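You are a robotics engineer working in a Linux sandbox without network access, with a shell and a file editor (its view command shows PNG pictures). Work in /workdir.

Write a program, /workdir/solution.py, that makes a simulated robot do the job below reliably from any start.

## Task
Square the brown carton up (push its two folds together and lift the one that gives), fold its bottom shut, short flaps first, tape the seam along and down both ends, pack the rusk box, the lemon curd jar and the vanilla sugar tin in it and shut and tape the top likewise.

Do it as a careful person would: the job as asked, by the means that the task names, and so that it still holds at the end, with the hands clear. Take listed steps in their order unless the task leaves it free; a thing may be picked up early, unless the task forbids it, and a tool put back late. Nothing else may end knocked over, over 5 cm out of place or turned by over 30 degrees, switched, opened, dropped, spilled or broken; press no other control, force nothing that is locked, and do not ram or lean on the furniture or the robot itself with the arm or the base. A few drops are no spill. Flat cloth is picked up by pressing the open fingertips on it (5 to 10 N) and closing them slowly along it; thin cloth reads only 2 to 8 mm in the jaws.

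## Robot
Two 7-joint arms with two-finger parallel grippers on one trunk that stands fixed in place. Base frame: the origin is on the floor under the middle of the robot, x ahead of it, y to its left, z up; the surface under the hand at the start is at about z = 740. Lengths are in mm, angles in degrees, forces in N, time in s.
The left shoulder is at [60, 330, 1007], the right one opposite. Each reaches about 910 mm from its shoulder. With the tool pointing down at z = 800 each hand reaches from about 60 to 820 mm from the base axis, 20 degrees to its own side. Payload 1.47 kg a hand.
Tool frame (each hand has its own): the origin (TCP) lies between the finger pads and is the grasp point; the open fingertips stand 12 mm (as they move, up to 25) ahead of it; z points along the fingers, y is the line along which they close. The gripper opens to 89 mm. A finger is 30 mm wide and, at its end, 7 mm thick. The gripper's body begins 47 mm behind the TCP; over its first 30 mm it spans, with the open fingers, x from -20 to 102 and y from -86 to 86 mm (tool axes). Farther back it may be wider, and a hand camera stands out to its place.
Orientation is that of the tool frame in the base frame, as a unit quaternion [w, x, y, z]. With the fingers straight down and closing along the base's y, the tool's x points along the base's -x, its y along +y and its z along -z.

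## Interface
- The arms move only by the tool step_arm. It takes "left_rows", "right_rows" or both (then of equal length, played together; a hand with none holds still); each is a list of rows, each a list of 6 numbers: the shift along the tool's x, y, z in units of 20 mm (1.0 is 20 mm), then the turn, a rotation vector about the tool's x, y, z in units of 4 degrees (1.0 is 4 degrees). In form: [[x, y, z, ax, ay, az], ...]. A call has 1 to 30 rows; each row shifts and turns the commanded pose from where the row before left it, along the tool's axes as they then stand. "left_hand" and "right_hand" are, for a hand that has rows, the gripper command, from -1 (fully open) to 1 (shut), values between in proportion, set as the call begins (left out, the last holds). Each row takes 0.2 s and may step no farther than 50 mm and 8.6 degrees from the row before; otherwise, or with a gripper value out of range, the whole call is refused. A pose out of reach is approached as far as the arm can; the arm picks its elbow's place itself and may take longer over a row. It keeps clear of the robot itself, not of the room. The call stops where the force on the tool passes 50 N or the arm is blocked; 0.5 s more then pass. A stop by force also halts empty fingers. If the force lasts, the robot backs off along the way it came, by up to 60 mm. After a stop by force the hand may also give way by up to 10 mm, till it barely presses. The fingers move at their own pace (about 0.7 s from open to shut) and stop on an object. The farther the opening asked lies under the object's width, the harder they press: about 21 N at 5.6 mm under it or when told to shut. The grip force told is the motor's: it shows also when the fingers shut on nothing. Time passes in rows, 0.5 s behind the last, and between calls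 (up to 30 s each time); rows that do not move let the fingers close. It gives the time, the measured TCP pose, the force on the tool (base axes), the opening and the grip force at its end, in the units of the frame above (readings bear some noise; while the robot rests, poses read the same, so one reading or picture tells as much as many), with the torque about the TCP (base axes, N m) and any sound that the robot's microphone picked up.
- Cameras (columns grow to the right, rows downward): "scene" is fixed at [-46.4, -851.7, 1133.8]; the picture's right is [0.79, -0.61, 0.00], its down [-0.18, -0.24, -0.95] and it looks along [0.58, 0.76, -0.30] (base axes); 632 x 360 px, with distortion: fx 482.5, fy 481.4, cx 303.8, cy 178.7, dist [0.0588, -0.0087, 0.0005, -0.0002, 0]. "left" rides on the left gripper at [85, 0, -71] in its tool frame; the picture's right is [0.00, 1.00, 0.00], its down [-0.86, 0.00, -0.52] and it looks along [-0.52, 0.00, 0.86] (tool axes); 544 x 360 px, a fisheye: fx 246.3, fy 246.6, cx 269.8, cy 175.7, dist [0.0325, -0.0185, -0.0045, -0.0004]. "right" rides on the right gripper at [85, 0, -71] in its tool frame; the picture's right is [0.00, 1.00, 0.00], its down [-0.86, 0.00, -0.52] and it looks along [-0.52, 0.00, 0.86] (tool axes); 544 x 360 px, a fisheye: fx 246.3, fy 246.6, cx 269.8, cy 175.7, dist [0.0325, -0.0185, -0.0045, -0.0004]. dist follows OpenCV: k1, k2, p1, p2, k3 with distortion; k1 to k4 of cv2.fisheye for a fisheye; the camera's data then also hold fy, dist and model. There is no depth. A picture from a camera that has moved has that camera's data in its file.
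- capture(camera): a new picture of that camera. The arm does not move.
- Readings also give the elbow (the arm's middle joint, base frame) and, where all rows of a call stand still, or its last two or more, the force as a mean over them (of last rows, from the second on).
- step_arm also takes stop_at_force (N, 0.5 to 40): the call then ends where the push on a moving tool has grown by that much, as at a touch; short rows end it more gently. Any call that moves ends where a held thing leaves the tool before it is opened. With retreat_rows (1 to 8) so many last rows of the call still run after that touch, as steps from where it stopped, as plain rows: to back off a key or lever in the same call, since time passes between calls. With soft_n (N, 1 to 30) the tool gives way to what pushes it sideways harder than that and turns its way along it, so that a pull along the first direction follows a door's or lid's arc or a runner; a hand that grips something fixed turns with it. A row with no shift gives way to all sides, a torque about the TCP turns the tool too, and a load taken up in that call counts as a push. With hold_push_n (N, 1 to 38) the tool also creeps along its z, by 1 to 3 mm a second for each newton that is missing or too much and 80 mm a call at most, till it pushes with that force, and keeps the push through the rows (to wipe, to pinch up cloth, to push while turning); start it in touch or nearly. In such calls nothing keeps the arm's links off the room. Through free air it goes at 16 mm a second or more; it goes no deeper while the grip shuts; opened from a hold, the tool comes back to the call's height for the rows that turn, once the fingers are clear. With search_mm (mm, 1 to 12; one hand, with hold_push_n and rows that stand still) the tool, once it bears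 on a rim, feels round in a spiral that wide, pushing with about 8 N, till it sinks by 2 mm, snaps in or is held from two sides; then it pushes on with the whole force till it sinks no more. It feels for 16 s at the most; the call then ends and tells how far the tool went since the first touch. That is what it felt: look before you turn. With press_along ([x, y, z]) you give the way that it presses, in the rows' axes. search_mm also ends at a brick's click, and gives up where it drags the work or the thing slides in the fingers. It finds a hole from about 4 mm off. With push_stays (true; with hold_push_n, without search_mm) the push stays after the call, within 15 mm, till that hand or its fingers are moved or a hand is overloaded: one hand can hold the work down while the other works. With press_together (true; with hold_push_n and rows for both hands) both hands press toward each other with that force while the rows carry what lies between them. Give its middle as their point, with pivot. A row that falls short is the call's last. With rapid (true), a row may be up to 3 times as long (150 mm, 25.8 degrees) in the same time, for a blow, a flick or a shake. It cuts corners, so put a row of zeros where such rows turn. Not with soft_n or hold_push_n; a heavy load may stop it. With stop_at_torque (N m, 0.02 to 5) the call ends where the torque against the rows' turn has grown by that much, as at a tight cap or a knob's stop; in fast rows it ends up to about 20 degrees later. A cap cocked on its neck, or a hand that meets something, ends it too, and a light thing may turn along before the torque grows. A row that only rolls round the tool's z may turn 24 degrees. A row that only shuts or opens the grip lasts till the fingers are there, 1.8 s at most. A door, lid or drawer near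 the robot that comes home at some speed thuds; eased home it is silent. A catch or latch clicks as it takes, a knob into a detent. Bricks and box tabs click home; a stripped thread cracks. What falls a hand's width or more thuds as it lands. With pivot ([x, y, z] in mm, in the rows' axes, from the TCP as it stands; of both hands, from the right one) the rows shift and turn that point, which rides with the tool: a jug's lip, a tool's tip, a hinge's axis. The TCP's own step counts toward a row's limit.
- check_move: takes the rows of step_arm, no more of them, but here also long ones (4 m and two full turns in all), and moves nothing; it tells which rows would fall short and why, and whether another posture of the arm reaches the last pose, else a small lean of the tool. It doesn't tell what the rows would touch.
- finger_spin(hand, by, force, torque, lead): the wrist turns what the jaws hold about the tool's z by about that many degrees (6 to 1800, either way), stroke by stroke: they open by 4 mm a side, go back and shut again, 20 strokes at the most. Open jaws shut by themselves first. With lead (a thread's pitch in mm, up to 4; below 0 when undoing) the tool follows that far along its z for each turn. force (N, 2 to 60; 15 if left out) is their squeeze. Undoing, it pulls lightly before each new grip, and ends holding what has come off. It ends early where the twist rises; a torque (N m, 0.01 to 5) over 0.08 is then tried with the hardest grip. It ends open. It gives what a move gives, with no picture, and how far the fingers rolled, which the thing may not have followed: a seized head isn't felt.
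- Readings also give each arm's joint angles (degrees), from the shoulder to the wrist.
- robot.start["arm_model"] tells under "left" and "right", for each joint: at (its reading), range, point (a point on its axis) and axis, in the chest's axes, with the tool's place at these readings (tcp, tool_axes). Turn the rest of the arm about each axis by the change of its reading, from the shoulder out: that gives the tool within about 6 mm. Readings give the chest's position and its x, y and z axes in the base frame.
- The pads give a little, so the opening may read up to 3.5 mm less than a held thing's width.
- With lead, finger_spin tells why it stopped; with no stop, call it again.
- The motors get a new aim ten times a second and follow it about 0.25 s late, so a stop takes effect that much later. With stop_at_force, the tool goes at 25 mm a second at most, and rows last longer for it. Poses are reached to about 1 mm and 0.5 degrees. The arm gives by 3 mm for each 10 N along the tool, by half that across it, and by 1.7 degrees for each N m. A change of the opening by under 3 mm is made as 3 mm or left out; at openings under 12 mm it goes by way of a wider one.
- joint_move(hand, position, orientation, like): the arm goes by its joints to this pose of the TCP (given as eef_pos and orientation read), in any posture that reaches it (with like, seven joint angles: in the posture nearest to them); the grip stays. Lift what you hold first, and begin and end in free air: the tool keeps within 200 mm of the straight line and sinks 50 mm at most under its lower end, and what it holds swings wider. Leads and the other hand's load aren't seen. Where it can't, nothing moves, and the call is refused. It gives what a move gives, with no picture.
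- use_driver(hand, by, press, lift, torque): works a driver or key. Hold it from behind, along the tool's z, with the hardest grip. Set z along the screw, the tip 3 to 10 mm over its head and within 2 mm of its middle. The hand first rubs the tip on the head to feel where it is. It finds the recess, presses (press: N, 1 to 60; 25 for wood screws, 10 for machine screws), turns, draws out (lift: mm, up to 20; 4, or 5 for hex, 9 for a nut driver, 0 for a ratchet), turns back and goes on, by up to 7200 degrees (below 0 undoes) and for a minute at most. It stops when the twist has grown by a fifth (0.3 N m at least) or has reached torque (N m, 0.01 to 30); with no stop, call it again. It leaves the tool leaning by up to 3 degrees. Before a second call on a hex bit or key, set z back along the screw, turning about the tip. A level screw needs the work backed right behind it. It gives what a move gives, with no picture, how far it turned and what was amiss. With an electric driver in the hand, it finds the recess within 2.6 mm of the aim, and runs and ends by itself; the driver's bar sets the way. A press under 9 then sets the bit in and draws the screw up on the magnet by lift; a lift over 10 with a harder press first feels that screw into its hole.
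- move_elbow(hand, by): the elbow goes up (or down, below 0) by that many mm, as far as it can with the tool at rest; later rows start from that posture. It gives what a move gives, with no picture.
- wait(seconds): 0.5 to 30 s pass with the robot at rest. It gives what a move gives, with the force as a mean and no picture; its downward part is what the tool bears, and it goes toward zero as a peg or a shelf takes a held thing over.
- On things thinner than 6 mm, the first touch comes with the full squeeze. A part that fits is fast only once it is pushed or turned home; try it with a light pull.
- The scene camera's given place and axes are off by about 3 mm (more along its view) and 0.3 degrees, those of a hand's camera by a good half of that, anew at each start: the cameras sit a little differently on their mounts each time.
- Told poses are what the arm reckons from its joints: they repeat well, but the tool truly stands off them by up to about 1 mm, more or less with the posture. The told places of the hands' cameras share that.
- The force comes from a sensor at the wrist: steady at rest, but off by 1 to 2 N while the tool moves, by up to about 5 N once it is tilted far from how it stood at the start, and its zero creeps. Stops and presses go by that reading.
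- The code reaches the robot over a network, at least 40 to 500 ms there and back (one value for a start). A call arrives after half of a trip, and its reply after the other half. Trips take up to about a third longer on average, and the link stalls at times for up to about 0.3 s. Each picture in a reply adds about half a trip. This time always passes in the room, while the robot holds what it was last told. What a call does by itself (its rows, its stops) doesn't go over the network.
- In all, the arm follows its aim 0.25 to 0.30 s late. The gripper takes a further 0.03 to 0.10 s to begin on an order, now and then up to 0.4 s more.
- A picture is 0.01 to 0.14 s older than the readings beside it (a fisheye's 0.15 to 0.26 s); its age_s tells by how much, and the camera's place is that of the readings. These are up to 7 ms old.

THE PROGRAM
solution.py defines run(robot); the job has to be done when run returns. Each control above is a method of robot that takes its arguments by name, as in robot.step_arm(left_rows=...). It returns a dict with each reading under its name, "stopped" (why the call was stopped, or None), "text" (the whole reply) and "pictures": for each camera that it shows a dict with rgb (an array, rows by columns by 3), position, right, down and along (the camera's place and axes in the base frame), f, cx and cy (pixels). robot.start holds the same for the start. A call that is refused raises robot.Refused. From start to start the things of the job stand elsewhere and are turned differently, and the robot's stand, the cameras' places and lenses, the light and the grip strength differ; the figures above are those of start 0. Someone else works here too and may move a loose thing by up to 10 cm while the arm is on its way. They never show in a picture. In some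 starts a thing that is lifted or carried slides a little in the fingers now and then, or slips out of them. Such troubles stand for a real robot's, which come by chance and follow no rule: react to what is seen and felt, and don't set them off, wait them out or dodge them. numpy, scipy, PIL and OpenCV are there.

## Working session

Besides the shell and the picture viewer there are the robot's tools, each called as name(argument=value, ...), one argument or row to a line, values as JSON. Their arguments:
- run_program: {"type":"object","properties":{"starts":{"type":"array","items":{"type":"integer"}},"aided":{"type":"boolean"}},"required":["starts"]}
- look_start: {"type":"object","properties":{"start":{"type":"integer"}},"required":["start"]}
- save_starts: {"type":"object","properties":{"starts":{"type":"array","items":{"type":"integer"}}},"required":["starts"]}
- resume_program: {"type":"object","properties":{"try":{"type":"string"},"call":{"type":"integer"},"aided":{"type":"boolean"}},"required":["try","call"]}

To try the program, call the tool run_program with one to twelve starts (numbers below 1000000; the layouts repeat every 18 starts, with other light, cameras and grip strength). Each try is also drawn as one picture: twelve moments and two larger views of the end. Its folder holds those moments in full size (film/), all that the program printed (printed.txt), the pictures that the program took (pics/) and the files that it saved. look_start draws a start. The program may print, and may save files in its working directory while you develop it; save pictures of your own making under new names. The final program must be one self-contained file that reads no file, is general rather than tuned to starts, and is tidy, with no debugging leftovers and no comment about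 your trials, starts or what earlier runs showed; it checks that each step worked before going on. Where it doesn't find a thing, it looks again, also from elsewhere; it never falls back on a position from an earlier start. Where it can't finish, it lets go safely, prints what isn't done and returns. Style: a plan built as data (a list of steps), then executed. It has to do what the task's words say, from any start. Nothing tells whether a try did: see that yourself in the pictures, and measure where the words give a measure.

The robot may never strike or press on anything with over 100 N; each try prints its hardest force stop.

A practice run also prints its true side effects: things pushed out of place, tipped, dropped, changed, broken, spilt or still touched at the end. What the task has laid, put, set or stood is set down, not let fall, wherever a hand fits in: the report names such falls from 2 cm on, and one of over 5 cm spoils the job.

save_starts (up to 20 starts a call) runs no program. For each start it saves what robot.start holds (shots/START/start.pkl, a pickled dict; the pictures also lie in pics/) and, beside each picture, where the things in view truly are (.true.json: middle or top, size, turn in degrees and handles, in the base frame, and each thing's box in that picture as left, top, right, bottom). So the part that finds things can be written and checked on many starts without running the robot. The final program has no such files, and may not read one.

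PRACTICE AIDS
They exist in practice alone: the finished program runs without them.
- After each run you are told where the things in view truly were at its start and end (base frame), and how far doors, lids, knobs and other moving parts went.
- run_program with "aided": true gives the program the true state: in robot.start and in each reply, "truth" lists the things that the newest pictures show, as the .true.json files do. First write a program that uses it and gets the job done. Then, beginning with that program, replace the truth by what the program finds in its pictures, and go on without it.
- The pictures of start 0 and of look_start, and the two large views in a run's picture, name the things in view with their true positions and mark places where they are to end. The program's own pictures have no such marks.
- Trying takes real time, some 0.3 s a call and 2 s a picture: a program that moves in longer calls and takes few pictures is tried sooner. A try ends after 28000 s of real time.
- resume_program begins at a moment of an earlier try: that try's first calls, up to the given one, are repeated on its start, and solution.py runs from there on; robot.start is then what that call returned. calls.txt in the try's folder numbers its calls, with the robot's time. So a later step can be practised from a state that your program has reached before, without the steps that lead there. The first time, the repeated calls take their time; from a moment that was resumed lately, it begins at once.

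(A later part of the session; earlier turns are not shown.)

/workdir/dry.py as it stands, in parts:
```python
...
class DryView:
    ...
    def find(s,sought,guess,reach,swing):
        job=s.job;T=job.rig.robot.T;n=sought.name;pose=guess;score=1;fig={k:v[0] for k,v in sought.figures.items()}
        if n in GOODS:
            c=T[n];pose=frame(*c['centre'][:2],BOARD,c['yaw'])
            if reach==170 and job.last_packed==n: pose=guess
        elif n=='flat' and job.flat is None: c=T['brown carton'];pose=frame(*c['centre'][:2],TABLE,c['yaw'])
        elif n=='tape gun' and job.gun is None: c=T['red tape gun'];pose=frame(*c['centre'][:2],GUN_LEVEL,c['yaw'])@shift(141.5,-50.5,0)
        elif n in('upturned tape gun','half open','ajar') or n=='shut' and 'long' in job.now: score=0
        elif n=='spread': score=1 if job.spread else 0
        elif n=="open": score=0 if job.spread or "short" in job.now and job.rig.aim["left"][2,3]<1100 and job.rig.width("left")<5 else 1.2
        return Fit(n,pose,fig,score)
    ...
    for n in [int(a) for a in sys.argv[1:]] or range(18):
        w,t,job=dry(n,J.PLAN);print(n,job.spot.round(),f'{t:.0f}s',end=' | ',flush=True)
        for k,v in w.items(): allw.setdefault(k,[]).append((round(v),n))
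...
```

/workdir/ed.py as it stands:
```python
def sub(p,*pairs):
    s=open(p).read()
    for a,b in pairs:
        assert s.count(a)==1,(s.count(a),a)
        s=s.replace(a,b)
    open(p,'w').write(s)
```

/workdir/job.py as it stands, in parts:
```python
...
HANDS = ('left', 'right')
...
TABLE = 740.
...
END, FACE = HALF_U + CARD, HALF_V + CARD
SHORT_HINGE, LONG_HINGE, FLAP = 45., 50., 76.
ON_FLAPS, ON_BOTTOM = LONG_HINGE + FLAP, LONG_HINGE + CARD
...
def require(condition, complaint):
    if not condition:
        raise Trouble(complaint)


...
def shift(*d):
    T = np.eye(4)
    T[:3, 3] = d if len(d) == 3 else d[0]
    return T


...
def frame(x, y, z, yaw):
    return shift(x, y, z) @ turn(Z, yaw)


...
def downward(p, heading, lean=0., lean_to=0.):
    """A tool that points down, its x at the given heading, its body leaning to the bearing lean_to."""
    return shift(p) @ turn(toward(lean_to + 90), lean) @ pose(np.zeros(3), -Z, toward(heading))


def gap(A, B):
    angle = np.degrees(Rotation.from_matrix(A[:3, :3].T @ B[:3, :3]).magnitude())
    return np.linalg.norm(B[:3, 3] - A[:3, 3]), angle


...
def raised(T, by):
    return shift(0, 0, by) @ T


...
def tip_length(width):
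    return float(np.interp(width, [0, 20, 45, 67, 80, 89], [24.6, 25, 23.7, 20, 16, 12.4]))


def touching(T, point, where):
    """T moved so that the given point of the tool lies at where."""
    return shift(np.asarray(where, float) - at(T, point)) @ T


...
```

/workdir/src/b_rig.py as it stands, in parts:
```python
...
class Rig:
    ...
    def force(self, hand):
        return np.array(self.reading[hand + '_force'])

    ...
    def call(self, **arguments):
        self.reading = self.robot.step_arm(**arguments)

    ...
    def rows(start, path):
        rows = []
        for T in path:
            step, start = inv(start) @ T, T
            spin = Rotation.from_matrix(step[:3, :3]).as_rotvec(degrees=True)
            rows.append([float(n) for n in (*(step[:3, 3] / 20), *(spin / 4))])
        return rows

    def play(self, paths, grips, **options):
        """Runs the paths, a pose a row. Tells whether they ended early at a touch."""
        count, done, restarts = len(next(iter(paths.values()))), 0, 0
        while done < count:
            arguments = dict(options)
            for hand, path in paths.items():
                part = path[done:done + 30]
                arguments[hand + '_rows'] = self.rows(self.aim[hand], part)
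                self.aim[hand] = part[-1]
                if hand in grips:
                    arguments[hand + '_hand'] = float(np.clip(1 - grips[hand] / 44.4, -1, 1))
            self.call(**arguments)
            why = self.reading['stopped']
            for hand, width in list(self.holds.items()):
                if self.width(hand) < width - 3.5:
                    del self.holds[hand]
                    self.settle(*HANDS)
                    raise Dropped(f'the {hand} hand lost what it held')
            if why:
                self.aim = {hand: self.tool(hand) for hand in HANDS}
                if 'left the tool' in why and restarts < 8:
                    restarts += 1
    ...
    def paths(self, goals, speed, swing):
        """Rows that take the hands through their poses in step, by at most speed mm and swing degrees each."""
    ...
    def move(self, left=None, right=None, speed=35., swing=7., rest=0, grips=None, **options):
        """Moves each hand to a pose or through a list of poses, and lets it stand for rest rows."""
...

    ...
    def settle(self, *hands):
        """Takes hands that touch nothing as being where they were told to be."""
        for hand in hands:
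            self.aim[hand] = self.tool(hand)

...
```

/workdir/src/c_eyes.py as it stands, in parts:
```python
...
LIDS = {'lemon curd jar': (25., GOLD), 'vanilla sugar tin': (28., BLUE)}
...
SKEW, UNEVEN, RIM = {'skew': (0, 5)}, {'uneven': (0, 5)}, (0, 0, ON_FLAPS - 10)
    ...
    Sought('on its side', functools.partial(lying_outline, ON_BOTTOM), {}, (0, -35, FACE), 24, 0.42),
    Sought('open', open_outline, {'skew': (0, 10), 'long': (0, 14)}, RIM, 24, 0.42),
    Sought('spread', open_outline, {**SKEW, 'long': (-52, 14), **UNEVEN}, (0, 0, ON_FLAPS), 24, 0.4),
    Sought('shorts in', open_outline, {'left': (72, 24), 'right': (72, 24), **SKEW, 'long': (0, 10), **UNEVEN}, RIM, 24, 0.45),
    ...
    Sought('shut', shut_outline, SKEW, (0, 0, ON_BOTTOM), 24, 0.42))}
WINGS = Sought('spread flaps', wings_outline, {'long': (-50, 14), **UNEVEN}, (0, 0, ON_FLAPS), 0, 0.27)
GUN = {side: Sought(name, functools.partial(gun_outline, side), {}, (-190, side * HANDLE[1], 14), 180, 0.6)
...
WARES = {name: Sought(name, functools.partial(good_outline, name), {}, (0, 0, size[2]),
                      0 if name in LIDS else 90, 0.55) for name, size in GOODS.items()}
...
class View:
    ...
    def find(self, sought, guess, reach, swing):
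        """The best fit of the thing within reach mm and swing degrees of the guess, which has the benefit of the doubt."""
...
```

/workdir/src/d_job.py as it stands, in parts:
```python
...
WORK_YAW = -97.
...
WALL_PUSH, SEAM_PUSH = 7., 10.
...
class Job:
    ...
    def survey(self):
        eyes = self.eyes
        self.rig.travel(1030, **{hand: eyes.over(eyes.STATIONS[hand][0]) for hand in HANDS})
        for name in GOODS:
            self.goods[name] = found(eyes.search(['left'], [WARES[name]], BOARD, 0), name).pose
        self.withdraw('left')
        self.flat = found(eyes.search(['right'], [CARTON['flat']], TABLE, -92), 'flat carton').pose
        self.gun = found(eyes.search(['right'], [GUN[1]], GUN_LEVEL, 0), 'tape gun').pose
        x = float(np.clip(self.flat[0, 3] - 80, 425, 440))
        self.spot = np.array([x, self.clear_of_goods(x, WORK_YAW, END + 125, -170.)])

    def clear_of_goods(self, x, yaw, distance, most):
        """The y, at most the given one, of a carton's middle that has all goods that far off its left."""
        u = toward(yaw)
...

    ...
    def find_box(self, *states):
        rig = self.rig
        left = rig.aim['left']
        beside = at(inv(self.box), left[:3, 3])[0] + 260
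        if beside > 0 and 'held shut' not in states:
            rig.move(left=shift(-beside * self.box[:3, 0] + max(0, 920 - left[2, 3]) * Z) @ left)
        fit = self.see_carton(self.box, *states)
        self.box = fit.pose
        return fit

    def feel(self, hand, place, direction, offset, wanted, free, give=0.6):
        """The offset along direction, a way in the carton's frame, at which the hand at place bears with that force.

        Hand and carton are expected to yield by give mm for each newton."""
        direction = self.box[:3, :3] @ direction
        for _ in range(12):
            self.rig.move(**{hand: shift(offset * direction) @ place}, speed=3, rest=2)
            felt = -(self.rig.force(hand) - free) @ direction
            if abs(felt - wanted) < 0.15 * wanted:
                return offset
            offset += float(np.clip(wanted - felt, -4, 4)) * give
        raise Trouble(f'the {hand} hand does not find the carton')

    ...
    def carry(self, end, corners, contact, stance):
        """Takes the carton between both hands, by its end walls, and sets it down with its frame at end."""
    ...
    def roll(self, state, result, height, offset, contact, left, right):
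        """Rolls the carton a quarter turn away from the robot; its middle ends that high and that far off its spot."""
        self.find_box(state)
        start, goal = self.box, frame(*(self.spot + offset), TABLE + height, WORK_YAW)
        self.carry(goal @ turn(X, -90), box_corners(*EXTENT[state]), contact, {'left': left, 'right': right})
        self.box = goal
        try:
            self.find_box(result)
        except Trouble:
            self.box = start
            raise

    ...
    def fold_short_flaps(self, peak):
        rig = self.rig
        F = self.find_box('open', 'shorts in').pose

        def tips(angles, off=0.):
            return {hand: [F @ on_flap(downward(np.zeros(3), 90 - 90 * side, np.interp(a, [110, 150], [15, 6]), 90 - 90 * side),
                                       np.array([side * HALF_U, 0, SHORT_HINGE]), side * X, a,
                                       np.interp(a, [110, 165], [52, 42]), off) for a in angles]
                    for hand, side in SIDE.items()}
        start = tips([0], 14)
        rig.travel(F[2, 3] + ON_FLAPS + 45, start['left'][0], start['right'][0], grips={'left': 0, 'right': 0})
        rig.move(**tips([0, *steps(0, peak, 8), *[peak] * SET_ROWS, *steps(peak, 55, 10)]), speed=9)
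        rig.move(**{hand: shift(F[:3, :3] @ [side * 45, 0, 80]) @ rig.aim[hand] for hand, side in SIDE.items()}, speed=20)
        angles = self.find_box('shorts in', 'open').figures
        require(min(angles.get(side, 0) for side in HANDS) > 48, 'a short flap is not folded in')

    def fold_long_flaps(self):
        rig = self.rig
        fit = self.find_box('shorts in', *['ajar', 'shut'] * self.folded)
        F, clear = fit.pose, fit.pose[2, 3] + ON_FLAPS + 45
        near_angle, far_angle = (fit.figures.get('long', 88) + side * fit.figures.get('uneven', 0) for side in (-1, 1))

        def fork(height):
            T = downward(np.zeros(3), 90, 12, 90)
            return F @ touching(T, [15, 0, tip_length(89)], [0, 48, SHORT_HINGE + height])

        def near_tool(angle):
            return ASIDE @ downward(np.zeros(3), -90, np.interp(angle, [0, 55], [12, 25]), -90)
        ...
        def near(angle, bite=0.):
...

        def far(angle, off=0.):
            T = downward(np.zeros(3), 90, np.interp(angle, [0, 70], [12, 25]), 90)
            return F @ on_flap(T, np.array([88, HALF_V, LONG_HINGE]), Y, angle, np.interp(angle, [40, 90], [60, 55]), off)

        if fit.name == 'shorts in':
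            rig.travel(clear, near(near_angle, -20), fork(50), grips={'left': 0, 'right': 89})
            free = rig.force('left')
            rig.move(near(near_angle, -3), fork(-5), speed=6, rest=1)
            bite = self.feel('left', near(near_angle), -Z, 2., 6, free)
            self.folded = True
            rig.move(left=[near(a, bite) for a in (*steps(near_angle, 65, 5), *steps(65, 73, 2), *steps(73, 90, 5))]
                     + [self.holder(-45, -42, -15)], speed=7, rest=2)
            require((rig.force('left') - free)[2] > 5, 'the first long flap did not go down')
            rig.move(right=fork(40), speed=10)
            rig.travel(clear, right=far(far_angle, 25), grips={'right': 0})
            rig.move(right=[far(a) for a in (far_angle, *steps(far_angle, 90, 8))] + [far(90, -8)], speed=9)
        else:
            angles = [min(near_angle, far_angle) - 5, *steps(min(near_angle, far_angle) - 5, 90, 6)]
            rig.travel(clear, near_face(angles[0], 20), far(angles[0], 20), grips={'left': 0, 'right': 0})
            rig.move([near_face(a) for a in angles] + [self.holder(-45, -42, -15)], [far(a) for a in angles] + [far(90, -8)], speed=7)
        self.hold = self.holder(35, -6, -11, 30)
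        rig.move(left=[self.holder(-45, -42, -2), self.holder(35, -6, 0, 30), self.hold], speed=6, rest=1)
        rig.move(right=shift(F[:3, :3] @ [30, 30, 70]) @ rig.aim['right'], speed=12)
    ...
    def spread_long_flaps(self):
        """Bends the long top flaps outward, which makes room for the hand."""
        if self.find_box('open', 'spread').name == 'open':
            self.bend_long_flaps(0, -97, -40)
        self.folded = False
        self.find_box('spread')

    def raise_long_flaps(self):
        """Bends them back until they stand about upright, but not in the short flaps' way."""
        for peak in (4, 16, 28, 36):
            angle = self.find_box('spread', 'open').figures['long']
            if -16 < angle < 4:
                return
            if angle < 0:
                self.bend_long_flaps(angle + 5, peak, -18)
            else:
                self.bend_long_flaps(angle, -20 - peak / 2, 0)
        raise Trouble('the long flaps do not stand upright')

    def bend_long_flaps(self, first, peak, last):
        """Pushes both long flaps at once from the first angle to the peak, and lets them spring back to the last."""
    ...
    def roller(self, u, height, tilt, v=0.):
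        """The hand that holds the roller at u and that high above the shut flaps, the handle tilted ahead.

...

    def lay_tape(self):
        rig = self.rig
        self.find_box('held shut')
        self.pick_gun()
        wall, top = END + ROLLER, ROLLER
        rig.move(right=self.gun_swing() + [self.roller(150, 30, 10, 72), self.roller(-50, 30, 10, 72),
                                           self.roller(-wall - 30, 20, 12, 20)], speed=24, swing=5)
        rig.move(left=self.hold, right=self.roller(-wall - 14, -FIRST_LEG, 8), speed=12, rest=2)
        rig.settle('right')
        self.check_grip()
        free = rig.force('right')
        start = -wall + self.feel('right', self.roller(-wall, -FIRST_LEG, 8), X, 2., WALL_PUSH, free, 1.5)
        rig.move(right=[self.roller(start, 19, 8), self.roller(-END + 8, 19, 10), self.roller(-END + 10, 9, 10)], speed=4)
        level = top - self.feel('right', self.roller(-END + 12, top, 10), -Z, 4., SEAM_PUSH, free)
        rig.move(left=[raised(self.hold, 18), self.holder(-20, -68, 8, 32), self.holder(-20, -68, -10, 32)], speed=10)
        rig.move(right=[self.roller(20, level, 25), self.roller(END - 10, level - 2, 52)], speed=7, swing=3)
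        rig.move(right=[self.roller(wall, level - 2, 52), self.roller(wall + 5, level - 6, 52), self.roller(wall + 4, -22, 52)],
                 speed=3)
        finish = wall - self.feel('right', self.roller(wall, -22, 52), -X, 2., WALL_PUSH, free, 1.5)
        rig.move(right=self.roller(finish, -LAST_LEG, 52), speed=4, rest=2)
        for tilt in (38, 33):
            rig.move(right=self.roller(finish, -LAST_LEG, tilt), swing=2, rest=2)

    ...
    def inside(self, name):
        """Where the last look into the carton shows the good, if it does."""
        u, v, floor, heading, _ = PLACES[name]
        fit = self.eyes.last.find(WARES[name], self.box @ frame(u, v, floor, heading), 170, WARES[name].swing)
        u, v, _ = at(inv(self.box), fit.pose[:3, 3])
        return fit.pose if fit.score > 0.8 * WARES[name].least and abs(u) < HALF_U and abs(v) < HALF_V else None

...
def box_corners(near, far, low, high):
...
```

```bash
cd /workdir && python - <<'E'
from ed import sub
sub('src/b_rig.py',
("""                arguments[hand + '_rows'] = self.rows(self.aim[hand], part)
                self.aim[hand] = part[-1]
""","""                arguments[hand + '_rows'] = self.rows(self.aim[hand], part)
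"""),
("""                part = path[done:done + 30]
                arguments[hand + '_rows'] = self.rows(self.aim[hand], part)
""","""                arguments[hand + '_rows'] = self.rows(self.aim[hand], path[done:done + 30])
"""),
("""            self.call(**arguments)
            why =""","""            self.call(**arguments)
            self.aim.update({hand: path[done:done + 30][-1] for hand, path in paths.items()})
            why ="""))
sub('src/c_eyes.py',
("(0, 0, ON_FLAPS), 0, 0.27)","(0, 0, ON_FLAPS), 0, 0.3)"),
("{'skew': (0, 10), 'long': (0, 14)}","{'skew': (0, 10), 'long': (-4, 14), **UNEVEN}"),
("""'long': (-52, 14), **UNEVEN}, (0, 0, ON_FLAPS), 24, 0.4)""","""'long': (-52, 14), **UNEVEN}, (0, 0, ON_FLAPS), 24, 0.37)"""))
sub('src/d_job.py',
("""        self.spot = np.array([x, self.clear_of_goods(x, WORK_YAW, END + 125, -170.)])
""","""        y = self.clear_of_goods(x, WORK_YAW, END + 125, -170.)
        self.spot = frame(x, y, TABLE, WORK_YAW + np.interp(y, [-300, -230], [-5, 0]))
"""),
("""    def feel(self, hand, place, direction, offset, wanted, free, give=0.6):""",
"""    def place_box(self, *states):
        \"\"\"Finds the upright carton, and takes it back to its spot if it has strayed.\"\"\"
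        fit = self.find_box(*states)
        goal = raised(self.spot, self.box[2, 3] - TABLE)
        way, angle = gap(self.box, goal)
        if way > 28 or angle > 6:
            corners = box_corners(-FACE, FACE, TABLE - goal[2, 3], ON_FLAPS)
            self.carry(goal, corners, (0, 29), {'left': (49, -40), 'right': (38, -40)})
            self.box = goal
            fit = self.find_box(*states)
        return fit

    def feel(self, hand, place, direction, offset, wanted, free, give=0.6):"""),
("""        direction = self.box[:3, :3] @ direction
        for _ in range(12):
            self.rig.move(**{hand: shift(offset * direction) @ place}, speed=3, rest=2)
            felt = -(self.rig.force(hand) - free) @ direction
            if abs(felt - wanted) < 0.15 * wanted:
                return offset
            offset += float(np.clip(wanted - felt, -4, 4)) * give
""","""        direction, missing = self.box[:3, :3] @ direction, 0.
        for _ in range(12):
            self.rig.move(**{hand: shift(offset * direction) @ place}, speed=3, rest=2)
            before, missing = missing, wanted + (self.rig.force(hand) - free) @ direction
            if abs(missing) < 0.15 * wanted:
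                return offset
            give /= 2 if before * missing < 0 else 1
            offset += float(np.clip(missing, -4, 4)) * give
"""),
("""        start, goal = self.box, frame(*(self.spot + offset), TABLE + height, WORK_YAW)
""","""        start, goal = self.box, shift(*offset, height) @ self.spot
"""),
("""        F = self.find_box('open', 'shorts in').pose
""","""        F = self.place_box('open', 'shorts in').pose
"""),
("""        fit = self.find_box('shorts in', *['ajar', 'shut'] * self.folded)
""","""        fit = self.place_box('shorts in', *['ajar', 'shut'] * self.folded)
"""),
("""        def fork(height):
            T = downward(np.zeros(3), 90, 12, 90)
            return F @ touching(T, [15, 0, tip_length(89)], [0, 48, SHORT_HINGE + height])
""","""        def fork(height):
            v = np.interp(height, [-5, 12], [46, 37])
            return F @ touching(downward(np.zeros(3), 90, 12, 90), [15, 0, tip_length(89)], [0, v, SHORT_HINGE + height])
"""),
("""            rig.move(near(near_angle, -3), fork(-5), speed=6, rest=1)
""","""            rig.move(near(near_angle, -3), [fork(12), fork(-5)], speed=6, rest=1)
            require(rig.force('right')[2] < 18, 'the short flaps do not go down')
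"""),
("""            rig.move(right=fork(40), speed=10)
""","""            rig.move(right=[fork(12), fork(40)], speed=10)
"""),
("""        if self.find_box('open', 'spread').name == 'open':
            self.bend_long_flaps(0, -97, -40)
        self.folded = False
        self.find_box('spread')
""","""        self.place_box('open', 'spread')
        self.bend_long_flaps(0, -97, -40)
        self.folded = False
        self.find_box('spread')
"""),
("""        for peak in (4, 16, 28, 36):
            angle = self.find_box('spread', 'open').figures['long']
            if -16 < angle < 4:
                return
            if angle < 0:
                self.bend_long_flaps(angle + 5, peak, -18)
""","""        self.place_box('spread', 'open')
        self.bend_long_flaps(-48, 14, -18)
        for peak in (22, 30, 38):
            fit = self.find_box('open', 'spread')
            wings = self.eyes.last.find(WINGS, self.box, 6, 0)
            angle = (wings if wings.score > WINGS.least else fit).figures['long']
            if -16 < angle < 4:
                return
            if angle < 0:
                self.bend_long_flaps(angle, peak, -18)
"""),
("""        rig.move(right=[self.roller(20, level, 25), self.roller(END - 10, level - 2, 52)], speed=7, swing=3)
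        rig.move(right=[self.roller(wall, level - 2, 52), self.roller(wall + 5, level - 6, 52), self.roller(wall + 4, -22, 52)],
                 speed=3)
        finish = wall - self.feel('right', self.roller(wall, -22, 52), -X, 2., WALL_PUSH, free, 1.5)
""","""        rig.move(right=[self.roller(20, level, 25), self.roller(END - 10, level - 2, 52)], speed=7, swing=3)
        corner = ((END + 4, level - 2), (wall + 11, level + 1), (wall + 11, -22))
        rig.move(right=[self.roller(u, height, 52) for u, height in corner], speed=3)
        finish = wall - self.feel('right', self.roller(wall, -22, 52), -X, -2., WALL_PUSH, free, 1.5)
"""),
("""        rig = self.rig
        rig.settle(*HANDS)
        if 'right' not in""","""        rig = self.rig
        if 'right' not in"""),
("""fit.score > 0.8 * WARES[name].least and abs(u)""","""fit.score > (0.45 if name in LIDS else 0.33) and abs(u)"""))
E
./build.sh; sed -i 's/job.spot.round()/job.spot[:2,3].round()/' dry.py; sed -i "s/elif n=='spread': score/elif n=='spread flaps': score=0\n        elif n=='spread': score/" dry.py; python dry.py 2 16 9 5 2>&1 | cut -c1-300 | head -40; cat solution.py
```

```text
2 [ 425. -262.] 679s | 16 [ 425. -292.] 672s | 9 [ 425. -211.] 678s | 5 [ 436. -170.] 673s | 
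0 survey  | right j7 | survey:675 3 [(-10, 9), (-5, 2), (-1, 5)]
3 square_up  | left table | push_open:871 4 [(-1, 2), (-1, 5), (-1, 9), (-1, 16)]
3 square_up  | left table | both:867 4 [(-1, 2), (-1, 5), (-1, 9), (-1, 16)]
8 lay_tape  | arms | lay_tape:1084 3 [(137, 16), (139, 2), (145, 9)]
8 lay_tape  | arms | lay_tape:1086 4 [(122, 16), (125, 2), (132, 9), (136, 5)]
8 lay_tape  | arms | lay_tape:1090 4 [(129, 16), (132, 2), (139, 9), (145, 5)]
8 lay_tape  | arms | lay_tape:1091 4 [(130, 16), (133, 2), (141, 9), (147, 5)]
8 lay_tape  | arms | lay_tape:1093 2 [(140, 16), (144, 2)]
9 leave_tape  | right table | put_gun_down:796 4 [(-18, 2), (-18, 5), (-18, 9), (-18, 16)]
23 leave_tape  | right table | put_gun_down:796 4 [(-18, 2), (-18, 5), (-18, 9), (-18, 16)]
import sys; sys.path.insert(0,'/workdir')
from dev import *
def run(robot): session(robot)
```

run_program(
  starts=[7,8,10,11,12,13],
  aided=true,
)

```text
start 7: the program ran to its end; ended at 1088 s after 400 calls; force stops 0; side effects: none; picture: runs/059_start7/film.png
truly, at the start (base frame, mm): brown carton middle [426.0, -72.0, 742.0], turned -110.0 degrees; rusk box middle [342.0, 163.0, 770.0], turned 156.0 degrees; brown carton inside top [384.0, -57.0, 818.0], turned -110.0 degrees; lemon curd jar middle [392.0, 238.0, 772.0], turned 153.0 degrees; vanilla sugar tin middle [415.0, 327.0, 770.0], turned 153.0 degrees; brown carton back wall middle [374.0, -213.0, 751.0], turned to 178.0 degrees (shut 90.0, open 0.0); brown carton back top flap middle [458.0, -244.0, 751.0], turned to 0.0 degrees (shut 90.0, open 0.0); brown carton front top flap middle [509.0, -103.0, 742.0], turned to 0.0 degrees (shut 90.0, open 0.0); brown carton left wall middle [438.0, -39.0, 748.0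], turned to 2.0 degrees (shut 90.0, open 0.0); brown carton left top flap middle [518.0, -69.0, 748.0], turned to 0.0 degrees (shut 90.0, open 0.0); brown carton back bottom flap middle [291.0, -182.0, 751.0], turned to 0.0 degrees (shut 90.0, open 0.0); brown carton front bottom flap middle [343.0, -42.0, 742.0], turned to 0.0 degrees (shut 90.0, open 0.0); brown carton left bottom flap middle [359.0, -10.0, 748.0], turned to 0.0 degrees (shut 90.0, open 0.0); gift board middle [383.0, 243.0, 745.0], turned 153.0 degrees; red tape gun middle [424.0, -430.0, 769.0], turned -1.0 degrees; carton leaflet middle [761.0, 160.0, 873.0], turned -89.0 degrees
truly, at the end (base frame, mm): brown carton middle [499.0, -177.0, 792.0], turned -96.0 degrees; rusk box middle [426.0, -169.0, 764.0], turned 175.0 degrees; brown carton inside top [422.0, -170.0, 748.0], turned -96.0 degrees; lemon curd jar middle [392.0, 238.0, 772.0], turned 153.0 degrees; vanilla sugar tin middle [415.0, 327.0, 770.0], turned 153.0 degrees; brown carton right top flap middle [412.0, -278.0, 877.0], turned to -0.0 degrees (shut 90.0, open 0.0); brown carton right wall middle [411.0, -278.0, 793.0], turned to 92.3 degrees (shut 90.0, open 0.0); checked napkin middle [525.0, -694.0, 758.0], its own corners [[562.0, -661.0, 741.0], [621.0, -752.0, 741.0], [537.0, -791.0, 741.0], [395.0, -585.0, 741.0]], 28% lying open; brown carton front top flap middle [529.0, -180.0, 867.0], turned to -51.8 degrees (shut 90.0, open 0.0); gift board middle [383.0, 243.0, 745.0], turned 153.0 degrees; brown carton right bottom flap middle [417.0, -240.0, 746.0], turned to 89.9 degrees (shut 90.0, open 0.0); brown carton back top flap middle [317.0, -153.0, 867.0], turned to -51.9 degrees (shut 90.0, open 0.0); red tape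 gun middle [699.0, -457.0, 769.0], turned 4.0 degrees; brown carton back wall middle [347.0, -156.0, 793.0], turned to 87.7 degrees (shut 90.0, open 0.0); brown carton front bottom flap middle [461.0, -174.0, 742.0], turned to 90.2 degrees (shut 90.0, open 0.0); brown carton back bottom flap middle [385.0, -159.0, 742.0], turned to 89.9 degrees (shut 90.0, open 0.0)
truly, parts that move: brown carton back wall turns from 90 (shut) to 0 (open) degrees: 178 at the start, 45 to 178 on the way, 87.7 at the end; brown carton back top flap turns from 90 (shut) to 0 (open) degrees: 0 at the start, -94.6 to 5.8 on the way, -51.9 at the end; brown carton front top flap turns from 90 (shut) to 0 (open) degrees: 0 at the start, -94.2 to 1.6 on the way, -51.8 at the end; brown carton left wall turns from 90 (shut) to 0 (open) degrees: 2 at the start, 2 to 135 on the way, 92.3 at the end; brown carton left top flap turns from 90 (shut) to 0 (open) degrees: 0 at the start, 0 to 0 on the way, 0 at the end; brown carton back bottom flap turns from 90 (shut) to 0 (open) degrees: 0 at the start, 0 to 90.3 on the way, 89.9 at the end; brown carton front bottom flap turns from 90 (shut) to 0 (open) degrees: 0 at the start, 0 to 90.6 on the way, 90.2 at the end; brown carton left bottom flap turns from 90 (shut) to 0 (open) degrees: 0 at the start, 0 to 137.6 on the way, 89.9 at the end
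== step 16 k28 (resume call 400) pack the lemon curd jar
Could not check the tape on the bottom: the right hand fell short by 6 mm and 1 degrees.
Could not tape the bottom seam and both ends: the right hand lost what it held.
Could not pack the lemon curd jar: the lemon curd jar is no longer where it was.
Could not pack the lemon curd jar: the lemon curd jar is no longer where it was.
Could not pack the lemon curd jar: the lemon curd jar is no longer where it was.
Could not pack the lemon curd jar: the lemon curd jar is no longer where it was.

start 8: the program ran to its end; ended at 939 s after 405 calls; force stops 0; side effects: none; picture: runs/059_start8/film.png
truly, at the start (base frame, mm): brown carton middle [498.0, -124.0, 742.0], turned -121.0 degrees; rusk box middle [620.0, 194.0, 770.0], turned -90.0 degrees; brown carton inside top [460.0, -100.0, 818.0], turned -121.0 degrees; lemon curd jar middle [531.0, 210.0, 772.0], turned -93.0 degrees; vanilla sugar tin middle [440.0, 195.0, 770.0], turned -93.0 degrees; brown carton back wall middle [420.0, -252.0, 751.0], turned to 178.0 degrees (shut 90.0, open 0.0); brown carton back bottom flap middle [344.0, -205.0, 751.0], turned to 0.0 degrees (shut 90.0, open 0.0); brown carton front bottom flap middle [422.0, -77.0, 742.0], turned to 0.0 degrees (shut 90.0, open 0.0); brown carton left wall middle [516.0, -94.0, 748.0], turned to 2.0 degrees (shut 90.0, open 0.0); brown carton left bottom flap middle [444.0, -49.0, 748.0], turned to 0.0 degrees (shut 90.0, open 0.0); brown carton back top flap middle [496.0, -298.0, 751.0], turned to 0.0 degrees (shut 90.0, open 0.0); brown carton front top flap middle [574.0, -170.0, 742.0], turned to 0.0 degrees (shut 90.0, open 0.0); brown carton left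 top flap middle [589.0, -138.0, 748.0], turned to 0.0 degrees (shut 90.0, open 0.0); gift board middle [530.0, 200.0, 745.0], turned -93.0 degrees; red tape gun middle [538.0, -469.0, 769.0], turned 8.0 degrees
truly, at the end (base frame, mm): brown carton middle [459.0, -174.0, 792.0], turned -98.0 degrees; rusk box middle [382.0, -163.0, 763.0], turned -8.0 degrees; lemon curd jar middle [359.0, -234.0, 770.0], turned -104.0 degrees; vanilla sugar tin middle [381.0, -87.0, 767.0], turned -99.0 degrees; brown carton right top flap middle [374.0, -235.0, 851.0], turned to 71.3 degrees (shut 90.0, open 0.0); brown carton right wall middle [367.0, -271.0, 792.0], turned to 92.3 degrees (shut 90.0, open 0.0); brown carton front top flap middle [488.0, -178.0, 867.0], turned to -51.1 degrees (shut 90.0, open 0.0); brown carton back top flap middle [278.0, -142.0, 867.0], turned to -50.3 degrees (shut 90.0, open 0.0); red tape gun middle [700.0, -489.0, 769.0], turned 5.0 degrees; checked napkin middle [625.0, -744.0, 758.0], its own corners [[662.0, -711.0, 741.0], [721.0, -802.0, 741.0], [637.0, -841.0, 741.0], [495.0, -635.0, 741.0]], 28% lying open; gift board middle [530.0, 200.0, 745.0], turned -93.0 degrees; brown carton back wall middle [307.0, -146.0, 792.0], turned to 87.7 degrees (shut 90.0, open 0.0)
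truly, parts that move: brown carton back wall turns from 90 (shut) to 0 (open) degrees: 178 at the start, 45 to 178 on the way, 87.7 at the end; brown carton back bottom flap turns from 90 (shut) to 0 (open) degrees: 0 at the start, 0 to 90.3 on the way, 90 at the end; brown carton front bottom flap turns from 90 (shut) to 0 (open) degrees: 0 at the start, 0 to 90.6 on the way, 90 at the end; brown carton left wall turns from 90 (shut) to 0 (open) degrees: 2 at the start, 2 to 135 on the way, 92.3 at the end; brown carton left bottom flap turns from 90 (shut) to 0 (open) degrees: 0 at the start, 0 to 140.5 on the way, 89.7 at the end; brown carton back top flap turns from 90 (shut) to 0 (open) degrees: 0 at the start, -93.9 to 5.2 on the way, -50.3 at the end; brown carton front top flap turns from 90 (shut) to 0 (open) degrees: 0 at the start, -95.2 to 1.4 on the way, -51.1 at the end; brown carton left top flap turns from 90 (shut) to 0 (open) degrees: 0 at the start, 0 to 106.8 on the way, 75.4 at the end
== end; undone 9
Could not fold the short top flaps: a short flap is not folded in.
Could not fold the short top flaps: the carton is not seen shorts in or open.
Could not fold the short top flaps: a short flap is not folded in.
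Could not fold the short top flaps: the carton is not seen open or shorts in.
Could not fold the short top flaps: a short flap is not folded in.

start 10: the program ran to its end; ended at 924 s after 380 calls; force stops 0; side effects: none; picture: runs/059_start10/film.png
truly, at the start (base frame, mm): brown carton middle [459.0, -179.0, 742.0], turned -95.0 degrees; rusk box middle [599.0, 102.0, 770.0], turned -80.0 degrees; brown carton inside top [415.0, -175.0, 818.0], turned -95.0 degrees; lemon curd jar middle [508.0, 101.0, 772.0], turned -83.0 degrees; vanilla sugar tin middle [421.0, 70.0, 770.0], turned -83.0 degrees; brown carton left bottom flap middle [378.0, -137.0, 748.0], turned to 0.0 degrees (shut 90.0, open 0.0); brown carton front bottom flap middle [371.0, -171.0, 742.0], turned to 0.0 degrees (shut 90.0, open 0.0); brown carton left wall middle [462.0, -144.0, 748.0], turned to 2.0 degrees (shut 90.0, open 0.0); brown carton back bottom flap middle [357.0, -321.0, 751.0], turned to 0.0 degrees (shut 90.0, open 0.0); brown carton back wall middle [446.0, -329.0, 751.0], turned to 178.0 degrees (shut 90.0, open 0.0); brown carton left top flap middle [547.0, -152.0, 748.0], turned to 0.0 degrees (shut 90.0, open 0.0); brown carton front top flap middle [548.0, -187.0, 742.0], turned to 0.0 degrees (shut 90.0, open 0.0); brown carton back top flap middle [534.0, -337.0, 751.0], turned to 0.0 degrees (shut 90.0, open 0.0); gift board middle [510.0, 91.0, 745.0], turned -83.0 degrees
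truly, at the end (base frame, mm): brown carton middle [452.0, -169.0, 792.0], turned -88.0 degrees; rusk box middle [377.0, -168.0, 764.0], turned -179.0 degrees; brown carton inside top [375.0, -171.0, 748.0], turned -88.0 degrees; lemon curd jar middle [364.0, -242.0, 770.0], turned -175.0 degrees; vanilla sugar tin middle [360.0, -95.0, 767.0], turned -93.0 degrees; brown carton right top flap middle [379.0, -244.0, 852.0], turned to 70.1 degrees (shut 90.0, open 0.0); brown carton right wall middle [378.0, -280.0, 792.0], turned to 92.3 degrees (shut 90.0, open 0.0); brown carton front top flap middle [482.0, -168.0, 867.0], turned to -51.5 degrees (shut 90.0, open 0.0); brown carton right bottom flap middle [379.0, -242.0, 745.0], turned to 89.7 degrees (shut 90.0, open 0.0); brown carton back top flap middle [268.0, -168.0, 867.0], turned to -50.8 degrees (shut 90.0, open 0.0); brown carton back wall middle [298.0, -167.0, 792.0], turned to 87.7 degrees (shut 90.0, open 0.0); red tape gun middle [700.0, -591.0, 769.0], turned 4.0 degrees; brown carton front bottom flap middle [413.0, -170.0, 742.0], turned to 90.0 degrees (shut 90.0, open 0.0); brown carton back bottom flap middle [336.0, -166.0, 742.0], turned to 90.0 degrees (shut 90.0, open 0.0); brown carton left top flap middle [371.0, -92.0, 852.0], turned to 70.8 degrees (shut 90.0, open 0.0)
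truly, parts that move: brown carton left bottom flap turns from 90 (shut) to 0 (open) degrees: 0 at the start, 0 to 143.6 on the way, 89.7 at the end; brown carton front bottom flap turns from 90 (shut) to 0 (open) degrees: 0 at the start, 0 to 90.6 on the way, 90 at the end; brown carton left wall turns from 90 (shut) to 0 (open) degrees: 2 at the start, 2 to 135 on the way, 92.3 at the end; brown carton back bottom flap turns from 90 (shut) to 0 (open) degrees: 0 at the start, 0 to 90.3 on the way, 90 at the end; brown carton back wall turns from 90 (shut) to 0 (open) degrees: 178 at the start, 45 to 178 on the way, 87.7 at the end; brown carton left top flap turns from 90 (shut) to 0 (open) degrees: 0 at the start, 0 to 103.2 on the way, 70.8 at the end; brown carton front top flap turns from 90 (shut) to 0 (open) degrees: 0 at the start, -94.9 to 1.7 on the way, -51.5 at the end; brown carton back top flap turns from 90 (shut) to 0 (open) degrees: 0 at the start, -94.1 to 5.7 on the way, -50.8 at the end
== end; undone 9
Could not fold the short top flaps: a short flap is not folded in.
Could not fold the short top flaps: a short flap is not folded in.
Could not fold the short top flaps: a short flap is not folded in.
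Could not fold the short top flaps: the carton is not seen open or shorts in.
Could not fold the short top flaps: the carton is not seen open or shorts in.

start 11: the program ran to its end; ended at 1032 s after 439 calls; force stops 5, the hardest at 65 N; side effects: none; picture: runs/059_start11/film.png
truly, at the start (base frame, mm): brown carton middle [381.0, -183.0, 742.0], turned -78.0 degrees; rusk box middle [307.0, 106.0, 770.0], turned 75.0 degrees; brown carton inside top [338.0, -193.0, 818.0], turned -78.0 degrees; lemon curd jar middle [389.0, 68.0, 772.0], turned 72.0 degrees; vanilla sugar tin middle [481.0, 60.0, 770.0], turned 72.0 degrees; gift board middle [392.0, 78.0, 745.0], turned 72.0 degrees; brown carton back wall middle [413.0, -330.0, 751.0], turned to 178.0 degrees (shut 90.0, open 0.0); brown carton back top flap middle [500.0, -311.0, 751.0], turned to 0.0 degrees (shut 90.0, open 0.0); brown carton back bottom flap middle [326.0, -349.0, 751.0], turned to 0.0 degrees (shut 90.0, open 0.0); carton leaflet middle [730.0, 53.0, 873.0], turned -99.0 degrees; brown carton left top flap middle [457.0, -131.0, 748.0], turned to 0.0 degrees (shut 90.0, open 0.0); brown carton front top flap middle [468.0, -165.0, 742.0], turned to 0.0 degrees (shut 90.0, open 0.0); brown carton left wall middle [374.0, -149.0, 748.0], turned to 2.0 degrees (shut 90.0, open 0.0); brown carton front bottom flap middle [294.0, -202.0, 742.0], turned to 0.0 degrees (shut 90.0, open 0.0); red tape gun middle [421.0, -554.0, 769.0], turned 19.0 degrees; brown carton left bottom flap middle [291.0, -167.0, 748.0], turned to 0.0 degrees (shut 90.0, open 0.0)
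truly, at the end (base frame, mm): brown carton middle [549.0, -205.0, 792.0], turned -97.0 degrees; rusk box middle [479.0, -189.0, 763.0], turned -8.0 degrees; brown carton inside top [473.0, -196.0, 748.0], turned -97.0 degrees; lemon curd jar middle [452.0, -259.0, 770.0], turned 78.0 degrees; vanilla sugar tin middle [467.0, -123.0, 767.0], turned 42.0 degrees; brown carton right top flap middle [463.0, -289.0, 874.0], turned to 23.2 degrees (shut 90.0, open 0.0); brown carton right wall middle [460.0, -304.0, 792.0], turned to 92.3 degrees (shut 90.0, open 0.0); brown carton back top flap middle [399.0, -181.0, 881.0], turned to 2.4 degrees (shut 90.0, open 0.0); brown carton front top flap middle [550.0, -205.0, 881.0], turned to -1.4 degrees (shut 90.0, open 0.0); brown carton right bottom flap middle [466.0, -266.0, 745.0], turned to 89.7 degrees (shut 90.0, open 0.0); brown carton back wall middle [397.0, -181.0, 792.0], turned to 87.7 degrees (shut 90.0, open 0.0); red tape gun middle [698.0, -569.0, 769.0], turned 4.0 degrees; brown carton back bottom flap middle [435.0, -185.0, 742.0], turned to 90.0 degrees (shut 90.0, open 0.0); brown carton front bottom flap middle [511.0, -200.0, 742.0], turned to 90.0 degrees (shut 90.0, open 0.0)
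truly, parts that move: brown carton back wall turns from 90 (shut) to 0 (open) degrees: 178 at the start, 45 to 178 on the way, 87.7 at the end; brown carton back top flap turns from 90 (shut) to 0 (open) degrees: 0 at the start, -96 to 15.9 on the way, 2.4 at the end; brown carton back bottom flap turns from 90 (shut) to 0 (open) degrees: 0 at the start, 0 to 90.3 on the way, 90 at the end; brown carton left top flap turns from 90 (shut) to 0 (open) degrees: 0 at the start, 0 to 9.4 on the way, 3 at the end; brown carton front top flap turns from 90 (shut) to 0 (open) degrees: 0 at the start, -95.3 to 10.9 on the way, -1.4 at the end; brown carton left wall turns from 90 (shut) to 0 (open) degrees: 2 at the start, 2 to 135 on the way, 92.3 at the end; brown carton front bottom flap turns from 90 (shut) to 0 (open) degrees: 0 at the start, 0 to 90.6 on the way, 90 at the end; brown carton left bottom flap turns from 90 (shut) to 0 (open) degrees: 0 at the start, 0 to 137.4 on the way, 89.7 at the end
== step 21 k27 (resume call 439) fold the long top flaps
Could not fold the short top flaps: stopped in row 8 (left hand): the force on the tool passed its limit at 64 N (the readings are
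Could not fold the short top flaps: stopped in row 8 (right hand): the force on the tool passed its limit at 65 N (the readings ar
Could not fold the short top flaps: a short flap is not folded in.
Could not fold the long top flaps: stopped in row 14 (left hand): the force on the tool passed its limit at 56 N (the readings are
Could not fold the long top flaps: stopped in row 4 (left hand): the force on the tool passed its limit at 59 N (the readings are 
While letting go: the left hand fell short by 13 mm and 1 degrees.
Could not fold the long top flaps: stopped in row 13 (left hand): the force on the tool passed its limit at 53 N (the readings are

start 12: the program ran to its end; ended at 780 s after 325 calls; force stops 0; side effects: none; picture: runs/059_start12/film.png
truly, at the start (base frame, mm): brown carton middle [423.0, -40.0, 742.0], turned -98.0 degrees; rusk box middle [451.0, 213.0, 770.0], turned -117.0 degrees; brown carton inside top [379.0, -34.0, 818.0], turned -98.0 degrees; lemon curd jar middle [378.0, 266.0, 772.0], turned -120.0 degrees; vanilla sugar tin middle [289.0, 293.0, 770.0], turned -120.0 degrees; brown carton left wall middle [428.0, -6.0, 748.0], turned to 2.0 degrees (shut 90.0, open 0.0); brown carton left top flap middle [512.0, -17.0, 748.0], turned to 0.0 degrees (shut 90.0, open 0.0); brown carton front top flap middle [511.0, -52.0, 742.0], turned to 0.0 degrees (shut 90.0, open 0.0); brown carton left bottom flap middle [343.0, 6.0, 748.0], turned to 0.0 degrees (shut 90.0, open 0.0); brown carton front bottom flap middle [335.0, -28.0, 742.0], turned to 0.0 degrees (shut 90.0, open 0.0); brown carton back wall middle [402.0, -189.0, 751.0], turned to 178.0 degrees (shut 90.0, open 0.0); brown carton back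 top flap middle [490.0, -201.0, 751.0], turned to 0.0 degrees (shut 90.0, open 0.0); brown carton back bottom flap middle [314.0, -177.0, 751.0], turned to 0.0 degrees (shut 90.0, open 0.0); gift board middle [373.0, 257.0, 745.0], turned -120.0 degrees; carton leaflet middle [782.0, 150.0, 873.0], turned -109.0 degrees; red tape gun middle [416.0, -403.0, 769.0], turned -1.0 degrees
truly, at the end (base frame, mm): brown carton middle [509.0, -182.0, 792.0], turned -97.0 degrees; lemon curd jar middle [378.0, 266.0, 772.0], turned -120.0 degrees; vanilla sugar tin middle [289.0, 293.0, 770.0], turned -120.0 degrees; brown carton right top flap middle [420.0, -281.0, 877.0], turned to -0.0 degrees (shut 90.0, open 0.0); brown carton right wall middle [419.0, -281.0, 792.0], turned to 92.4 degrees (shut 90.0, open 0.0); checked napkin middle [525.0, -694.0, 758.0], its own corners [[562.0, -661.0, 741.0], [621.0, -752.0, 741.0], [537.0, -791.0, 741.0], [395.0, -585.0, 741.0]], 28% lying open; gift board middle [373.0, 257.0, 745.0], turned -120.0 degrees; brown carton front top flap middle [539.0, -186.0, 866.0], turned to -52.3 degrees (shut 90.0, open 0.0); brown carton right bottom flap middle [426.0, -243.0, 746.0], turned to 89.9 degrees (shut 90.0, open 0.0); brown carton back top flap middle [327.0, -154.0, 867.0], turned to -51.2 degrees (shut 90.0, open 0.0); brown carton back wall middle [357.0, -157.0, 792.0], turned to 87.6 degrees (shut 90.0, open 0.0); red tape gun middle [702.0, -432.0, 769.0], turned 4.0 degrees; brown carton front bottom flap middle [471.0, -178.0, 742.0], turned to 90.2 degrees (shut 90.0, open 0.0); brown carton back bottom flap middle [395.0, -162.0, 742.0], turned to 90.1 degrees (shut 90.0, open 0.0)
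truly, parts that move: brown carton left wall turns from 90 (shut) to 0 (open) degrees: 2 at the start, 2 to 135 on the way, 92.4 at the end; brown carton left top flap turns from 90 (shut) to 0 (open) degrees: 0 at the start, 0 to 0 on the way, 0 at the end; brown carton front top flap turns from 90 (shut) to 0 (open) degrees: 0 at the start, -95.9 to 2.8 on the way, -52.3 at the end; brown carton left bottom flap turns from 90 (shut) to 0 (open) degrees: 0 at the start, 0 to 137.8 on the way, 89.9 at the end; brown carton front bottom flap turns from 90 (shut) to 0 (open) degrees: 0 at the start, 0 to 90.6 on the way, 90.2 at the end; brown carton back wall turns from 90 (shut) to 0 (open) degrees: 178 at the start, 45 to 178 on the way, 87.6 at the end; brown carton back top flap turns from 90 (shut) to 0 (open) degrees: 0 at the start, -93.9 to 6.8 on the way, -51.2 at the end; brown carton back bottom flap turns from 90 (shut) to 0 (open) degrees: 0 at the start, -1.2 to 90.3 on the way, 90.1 at the end
== end; undone 12
Could not pack the lemon curd jar: the lemon curd jar is no longer where it was.
Could not pack the lemon curd jar: the lemon curd jar is no longer where it was.
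Could not pack the lemon curd jar: the lemon curd jar is no longer where it was.
Could not pack the lemon curd jar: the lemon curd jar is no longer where it was.
Could not pack the lemon curd jar: the lemon curd jar is no longer where it was.

start 13: the program ran to its end; ended at 1005 s after 414 calls; force stops 2, the hardest at 67 N; side effects: none; picture: runs/059_start13/film.png
truly, at the start (base frame, mm): brown carton middle [385.0, -80.0, 742.0], turned -86.0 degrees; rusk box middle [323.0, 290.0, 770.0], turned 15.0 degrees; brown carton inside top [340.0, -83.0, 818.0], turned -86.0 degrees; lemon curd jar middle [332.0, 200.0, 772.0], turned 12.0 degrees; vanilla sugar tin middle [371.0, 116.0, 770.0], turned 12.0 degrees; brown carton front top flap middle [474.0, -75.0, 742.0], turned to 0.0 degrees (shut 90.0, open 0.0); brown carton left top flap middle [467.0, -40.0, 748.0], turned to 0.0 degrees (shut 90.0, open 0.0); brown carton back top flap middle [483.0, -224.0, 751.0], turned to 0.0 degrees (shut 90.0, open 0.0); brown carton left wall middle [383.0, -45.0, 748.0], turned to 2.0 degrees (shut 90.0, open 0.0); brown carton back wall middle [395.0, -230.0, 751.0], turned to 178.0 degrees (shut 90.0, open 0.0); brown carton front bottom flap middle [296.0, -86.0, 742.0], turned to 0.0 degrees (shut 90.0, open 0.0); brown carton left bottom flap middle [298.0, -51.0, 748.0], turned to 0.0 degrees (shut 90.0, open 0.0); brown carton back bottom flap middle [306.0, -236.0, 751.0], turned to 0.0 degrees (shut 90.0, open 0.0); gift board middle [342.0, 202.0, 745.0], turned 12.0 degrees; red tape gun middle [398.0, -406.0, 769.0], turned -1.0 degrees; carton leaflet middle [735.0, 90.0, 873.0], turned -86.0 degrees
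truly, at the end (base frame, mm): brown carton middle [484.0, -253.0, 792.0], turned -97.0 degrees; rusk box middle [415.0, -239.0, 763.0], turned -9.0 degrees; brown carton inside top [408.0, -243.0, 748.0], turned -97.0 degrees; lemon curd jar middle [389.0, -306.0, 770.0], turned 78.0 degrees; vanilla sugar tin middle [407.0, -165.0, 767.0], turned 5.0 degrees; brown carton right top flap middle [397.0, -334.0, 873.0], turned to 27.3 degrees (shut 90.0, open 0.0); brown carton right wall middle [393.0, -351.0, 792.0], turned to 92.2 degrees (shut 90.0, open 0.0); brown carton front top flap middle [485.0, -254.0, 881.0], turned to -2.0 degrees (shut 90.0, open 0.0); brown carton back top flap middle [334.0, -228.0, 881.0], turned to 2.6 degrees (shut 90.0, open 0.0); brown carton right bottom flap middle [400.0, -314.0, 745.0], turned to 89.7 degrees (shut 90.0, open 0.0); checked napkin middle [525.0, -694.0, 758.0], its own corners [[562.0, -661.0, 741.0], [621.0, -752.0, 741.0], [537.0, -791.0, 741.0], [395.0, -585.0, 741.0]], 28% lying open; brown carton back wall middle [332.0, -227.0, 792.0], turned to 87.8 degrees (shut 90.0, open 0.0); brown carton front bottom flap middle [446.0, -248.0, 742.0], turned to 90.0 degrees (shut 90.0, open 0.0); brown carton back bottom flap middle [370.0, -232.0, 742.0], turned to 90.0 degrees (shut 90.0, open 0.0); brown carton left top flap middle [422.0, -130.0, 877.0], turned to 1.5 degrees (shut 90.0, open 0.0); gift board middle [342.0, 202.0, 745.0], turned 12.0 degrees
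truly, parts that move: brown carton front top flap turns from 90 (shut) to 0 (open) degrees: 0 at the start, -95.4 to 11.4 on the way, -2 at the end; brown carton left top flap turns from 90 (shut) to 0 (open) degrees: 0 at the start, 0 to 2.3 on the way, 1.5 at the end; brown carton back top flap turns from 90 (shut) to 0 (open) degrees: 0 at the start, -93.7 to 16 on the way, 2.6 at the end; brown carton left wall turns from 90 (shut) to 0 (open) degrees: 2 at the start, 2 to 135 on the way, 92.2 at the end; brown carton back wall turns from 90 (shut) to 0 (open) degrees: 178 at the start, 45 to 178 on the way, 87.8 at the end; brown carton front bottom flap turns from 90 (shut) to 0 (open) degrees: 0 at the start, 0 to 90.6 on the way, 90 at the end; brown carton left bottom flap turns from 90 (shut) to 0 (open) degrees: 0 at the start, 0 to 122.2 on the way, 89.7 at the end; brown carton back bottom flap turns from 90 (shut) to 0 (open) degrees: 0 at the start, -0.8 to 90.3 on the way, 90 at the end
== end; undone 9
Could not pack the rusk box: the right hand fell short by 5 mm and 0 degrees.
Could not fold the short top flaps: stopped in row 8 (right hand): the force on the tool passed its limit at 67 N (the readings ar
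Could not fold the short top flaps: stopped in row 8 (right hand): the force on the tool passed its limit at 63 N (the readings ar
Could not fold the short top flaps: a short flap is not folded in.
Could not fold the short top flaps: a short flap is not folded in.
Could not fold the short top flaps: a short flap is not folded in.
```

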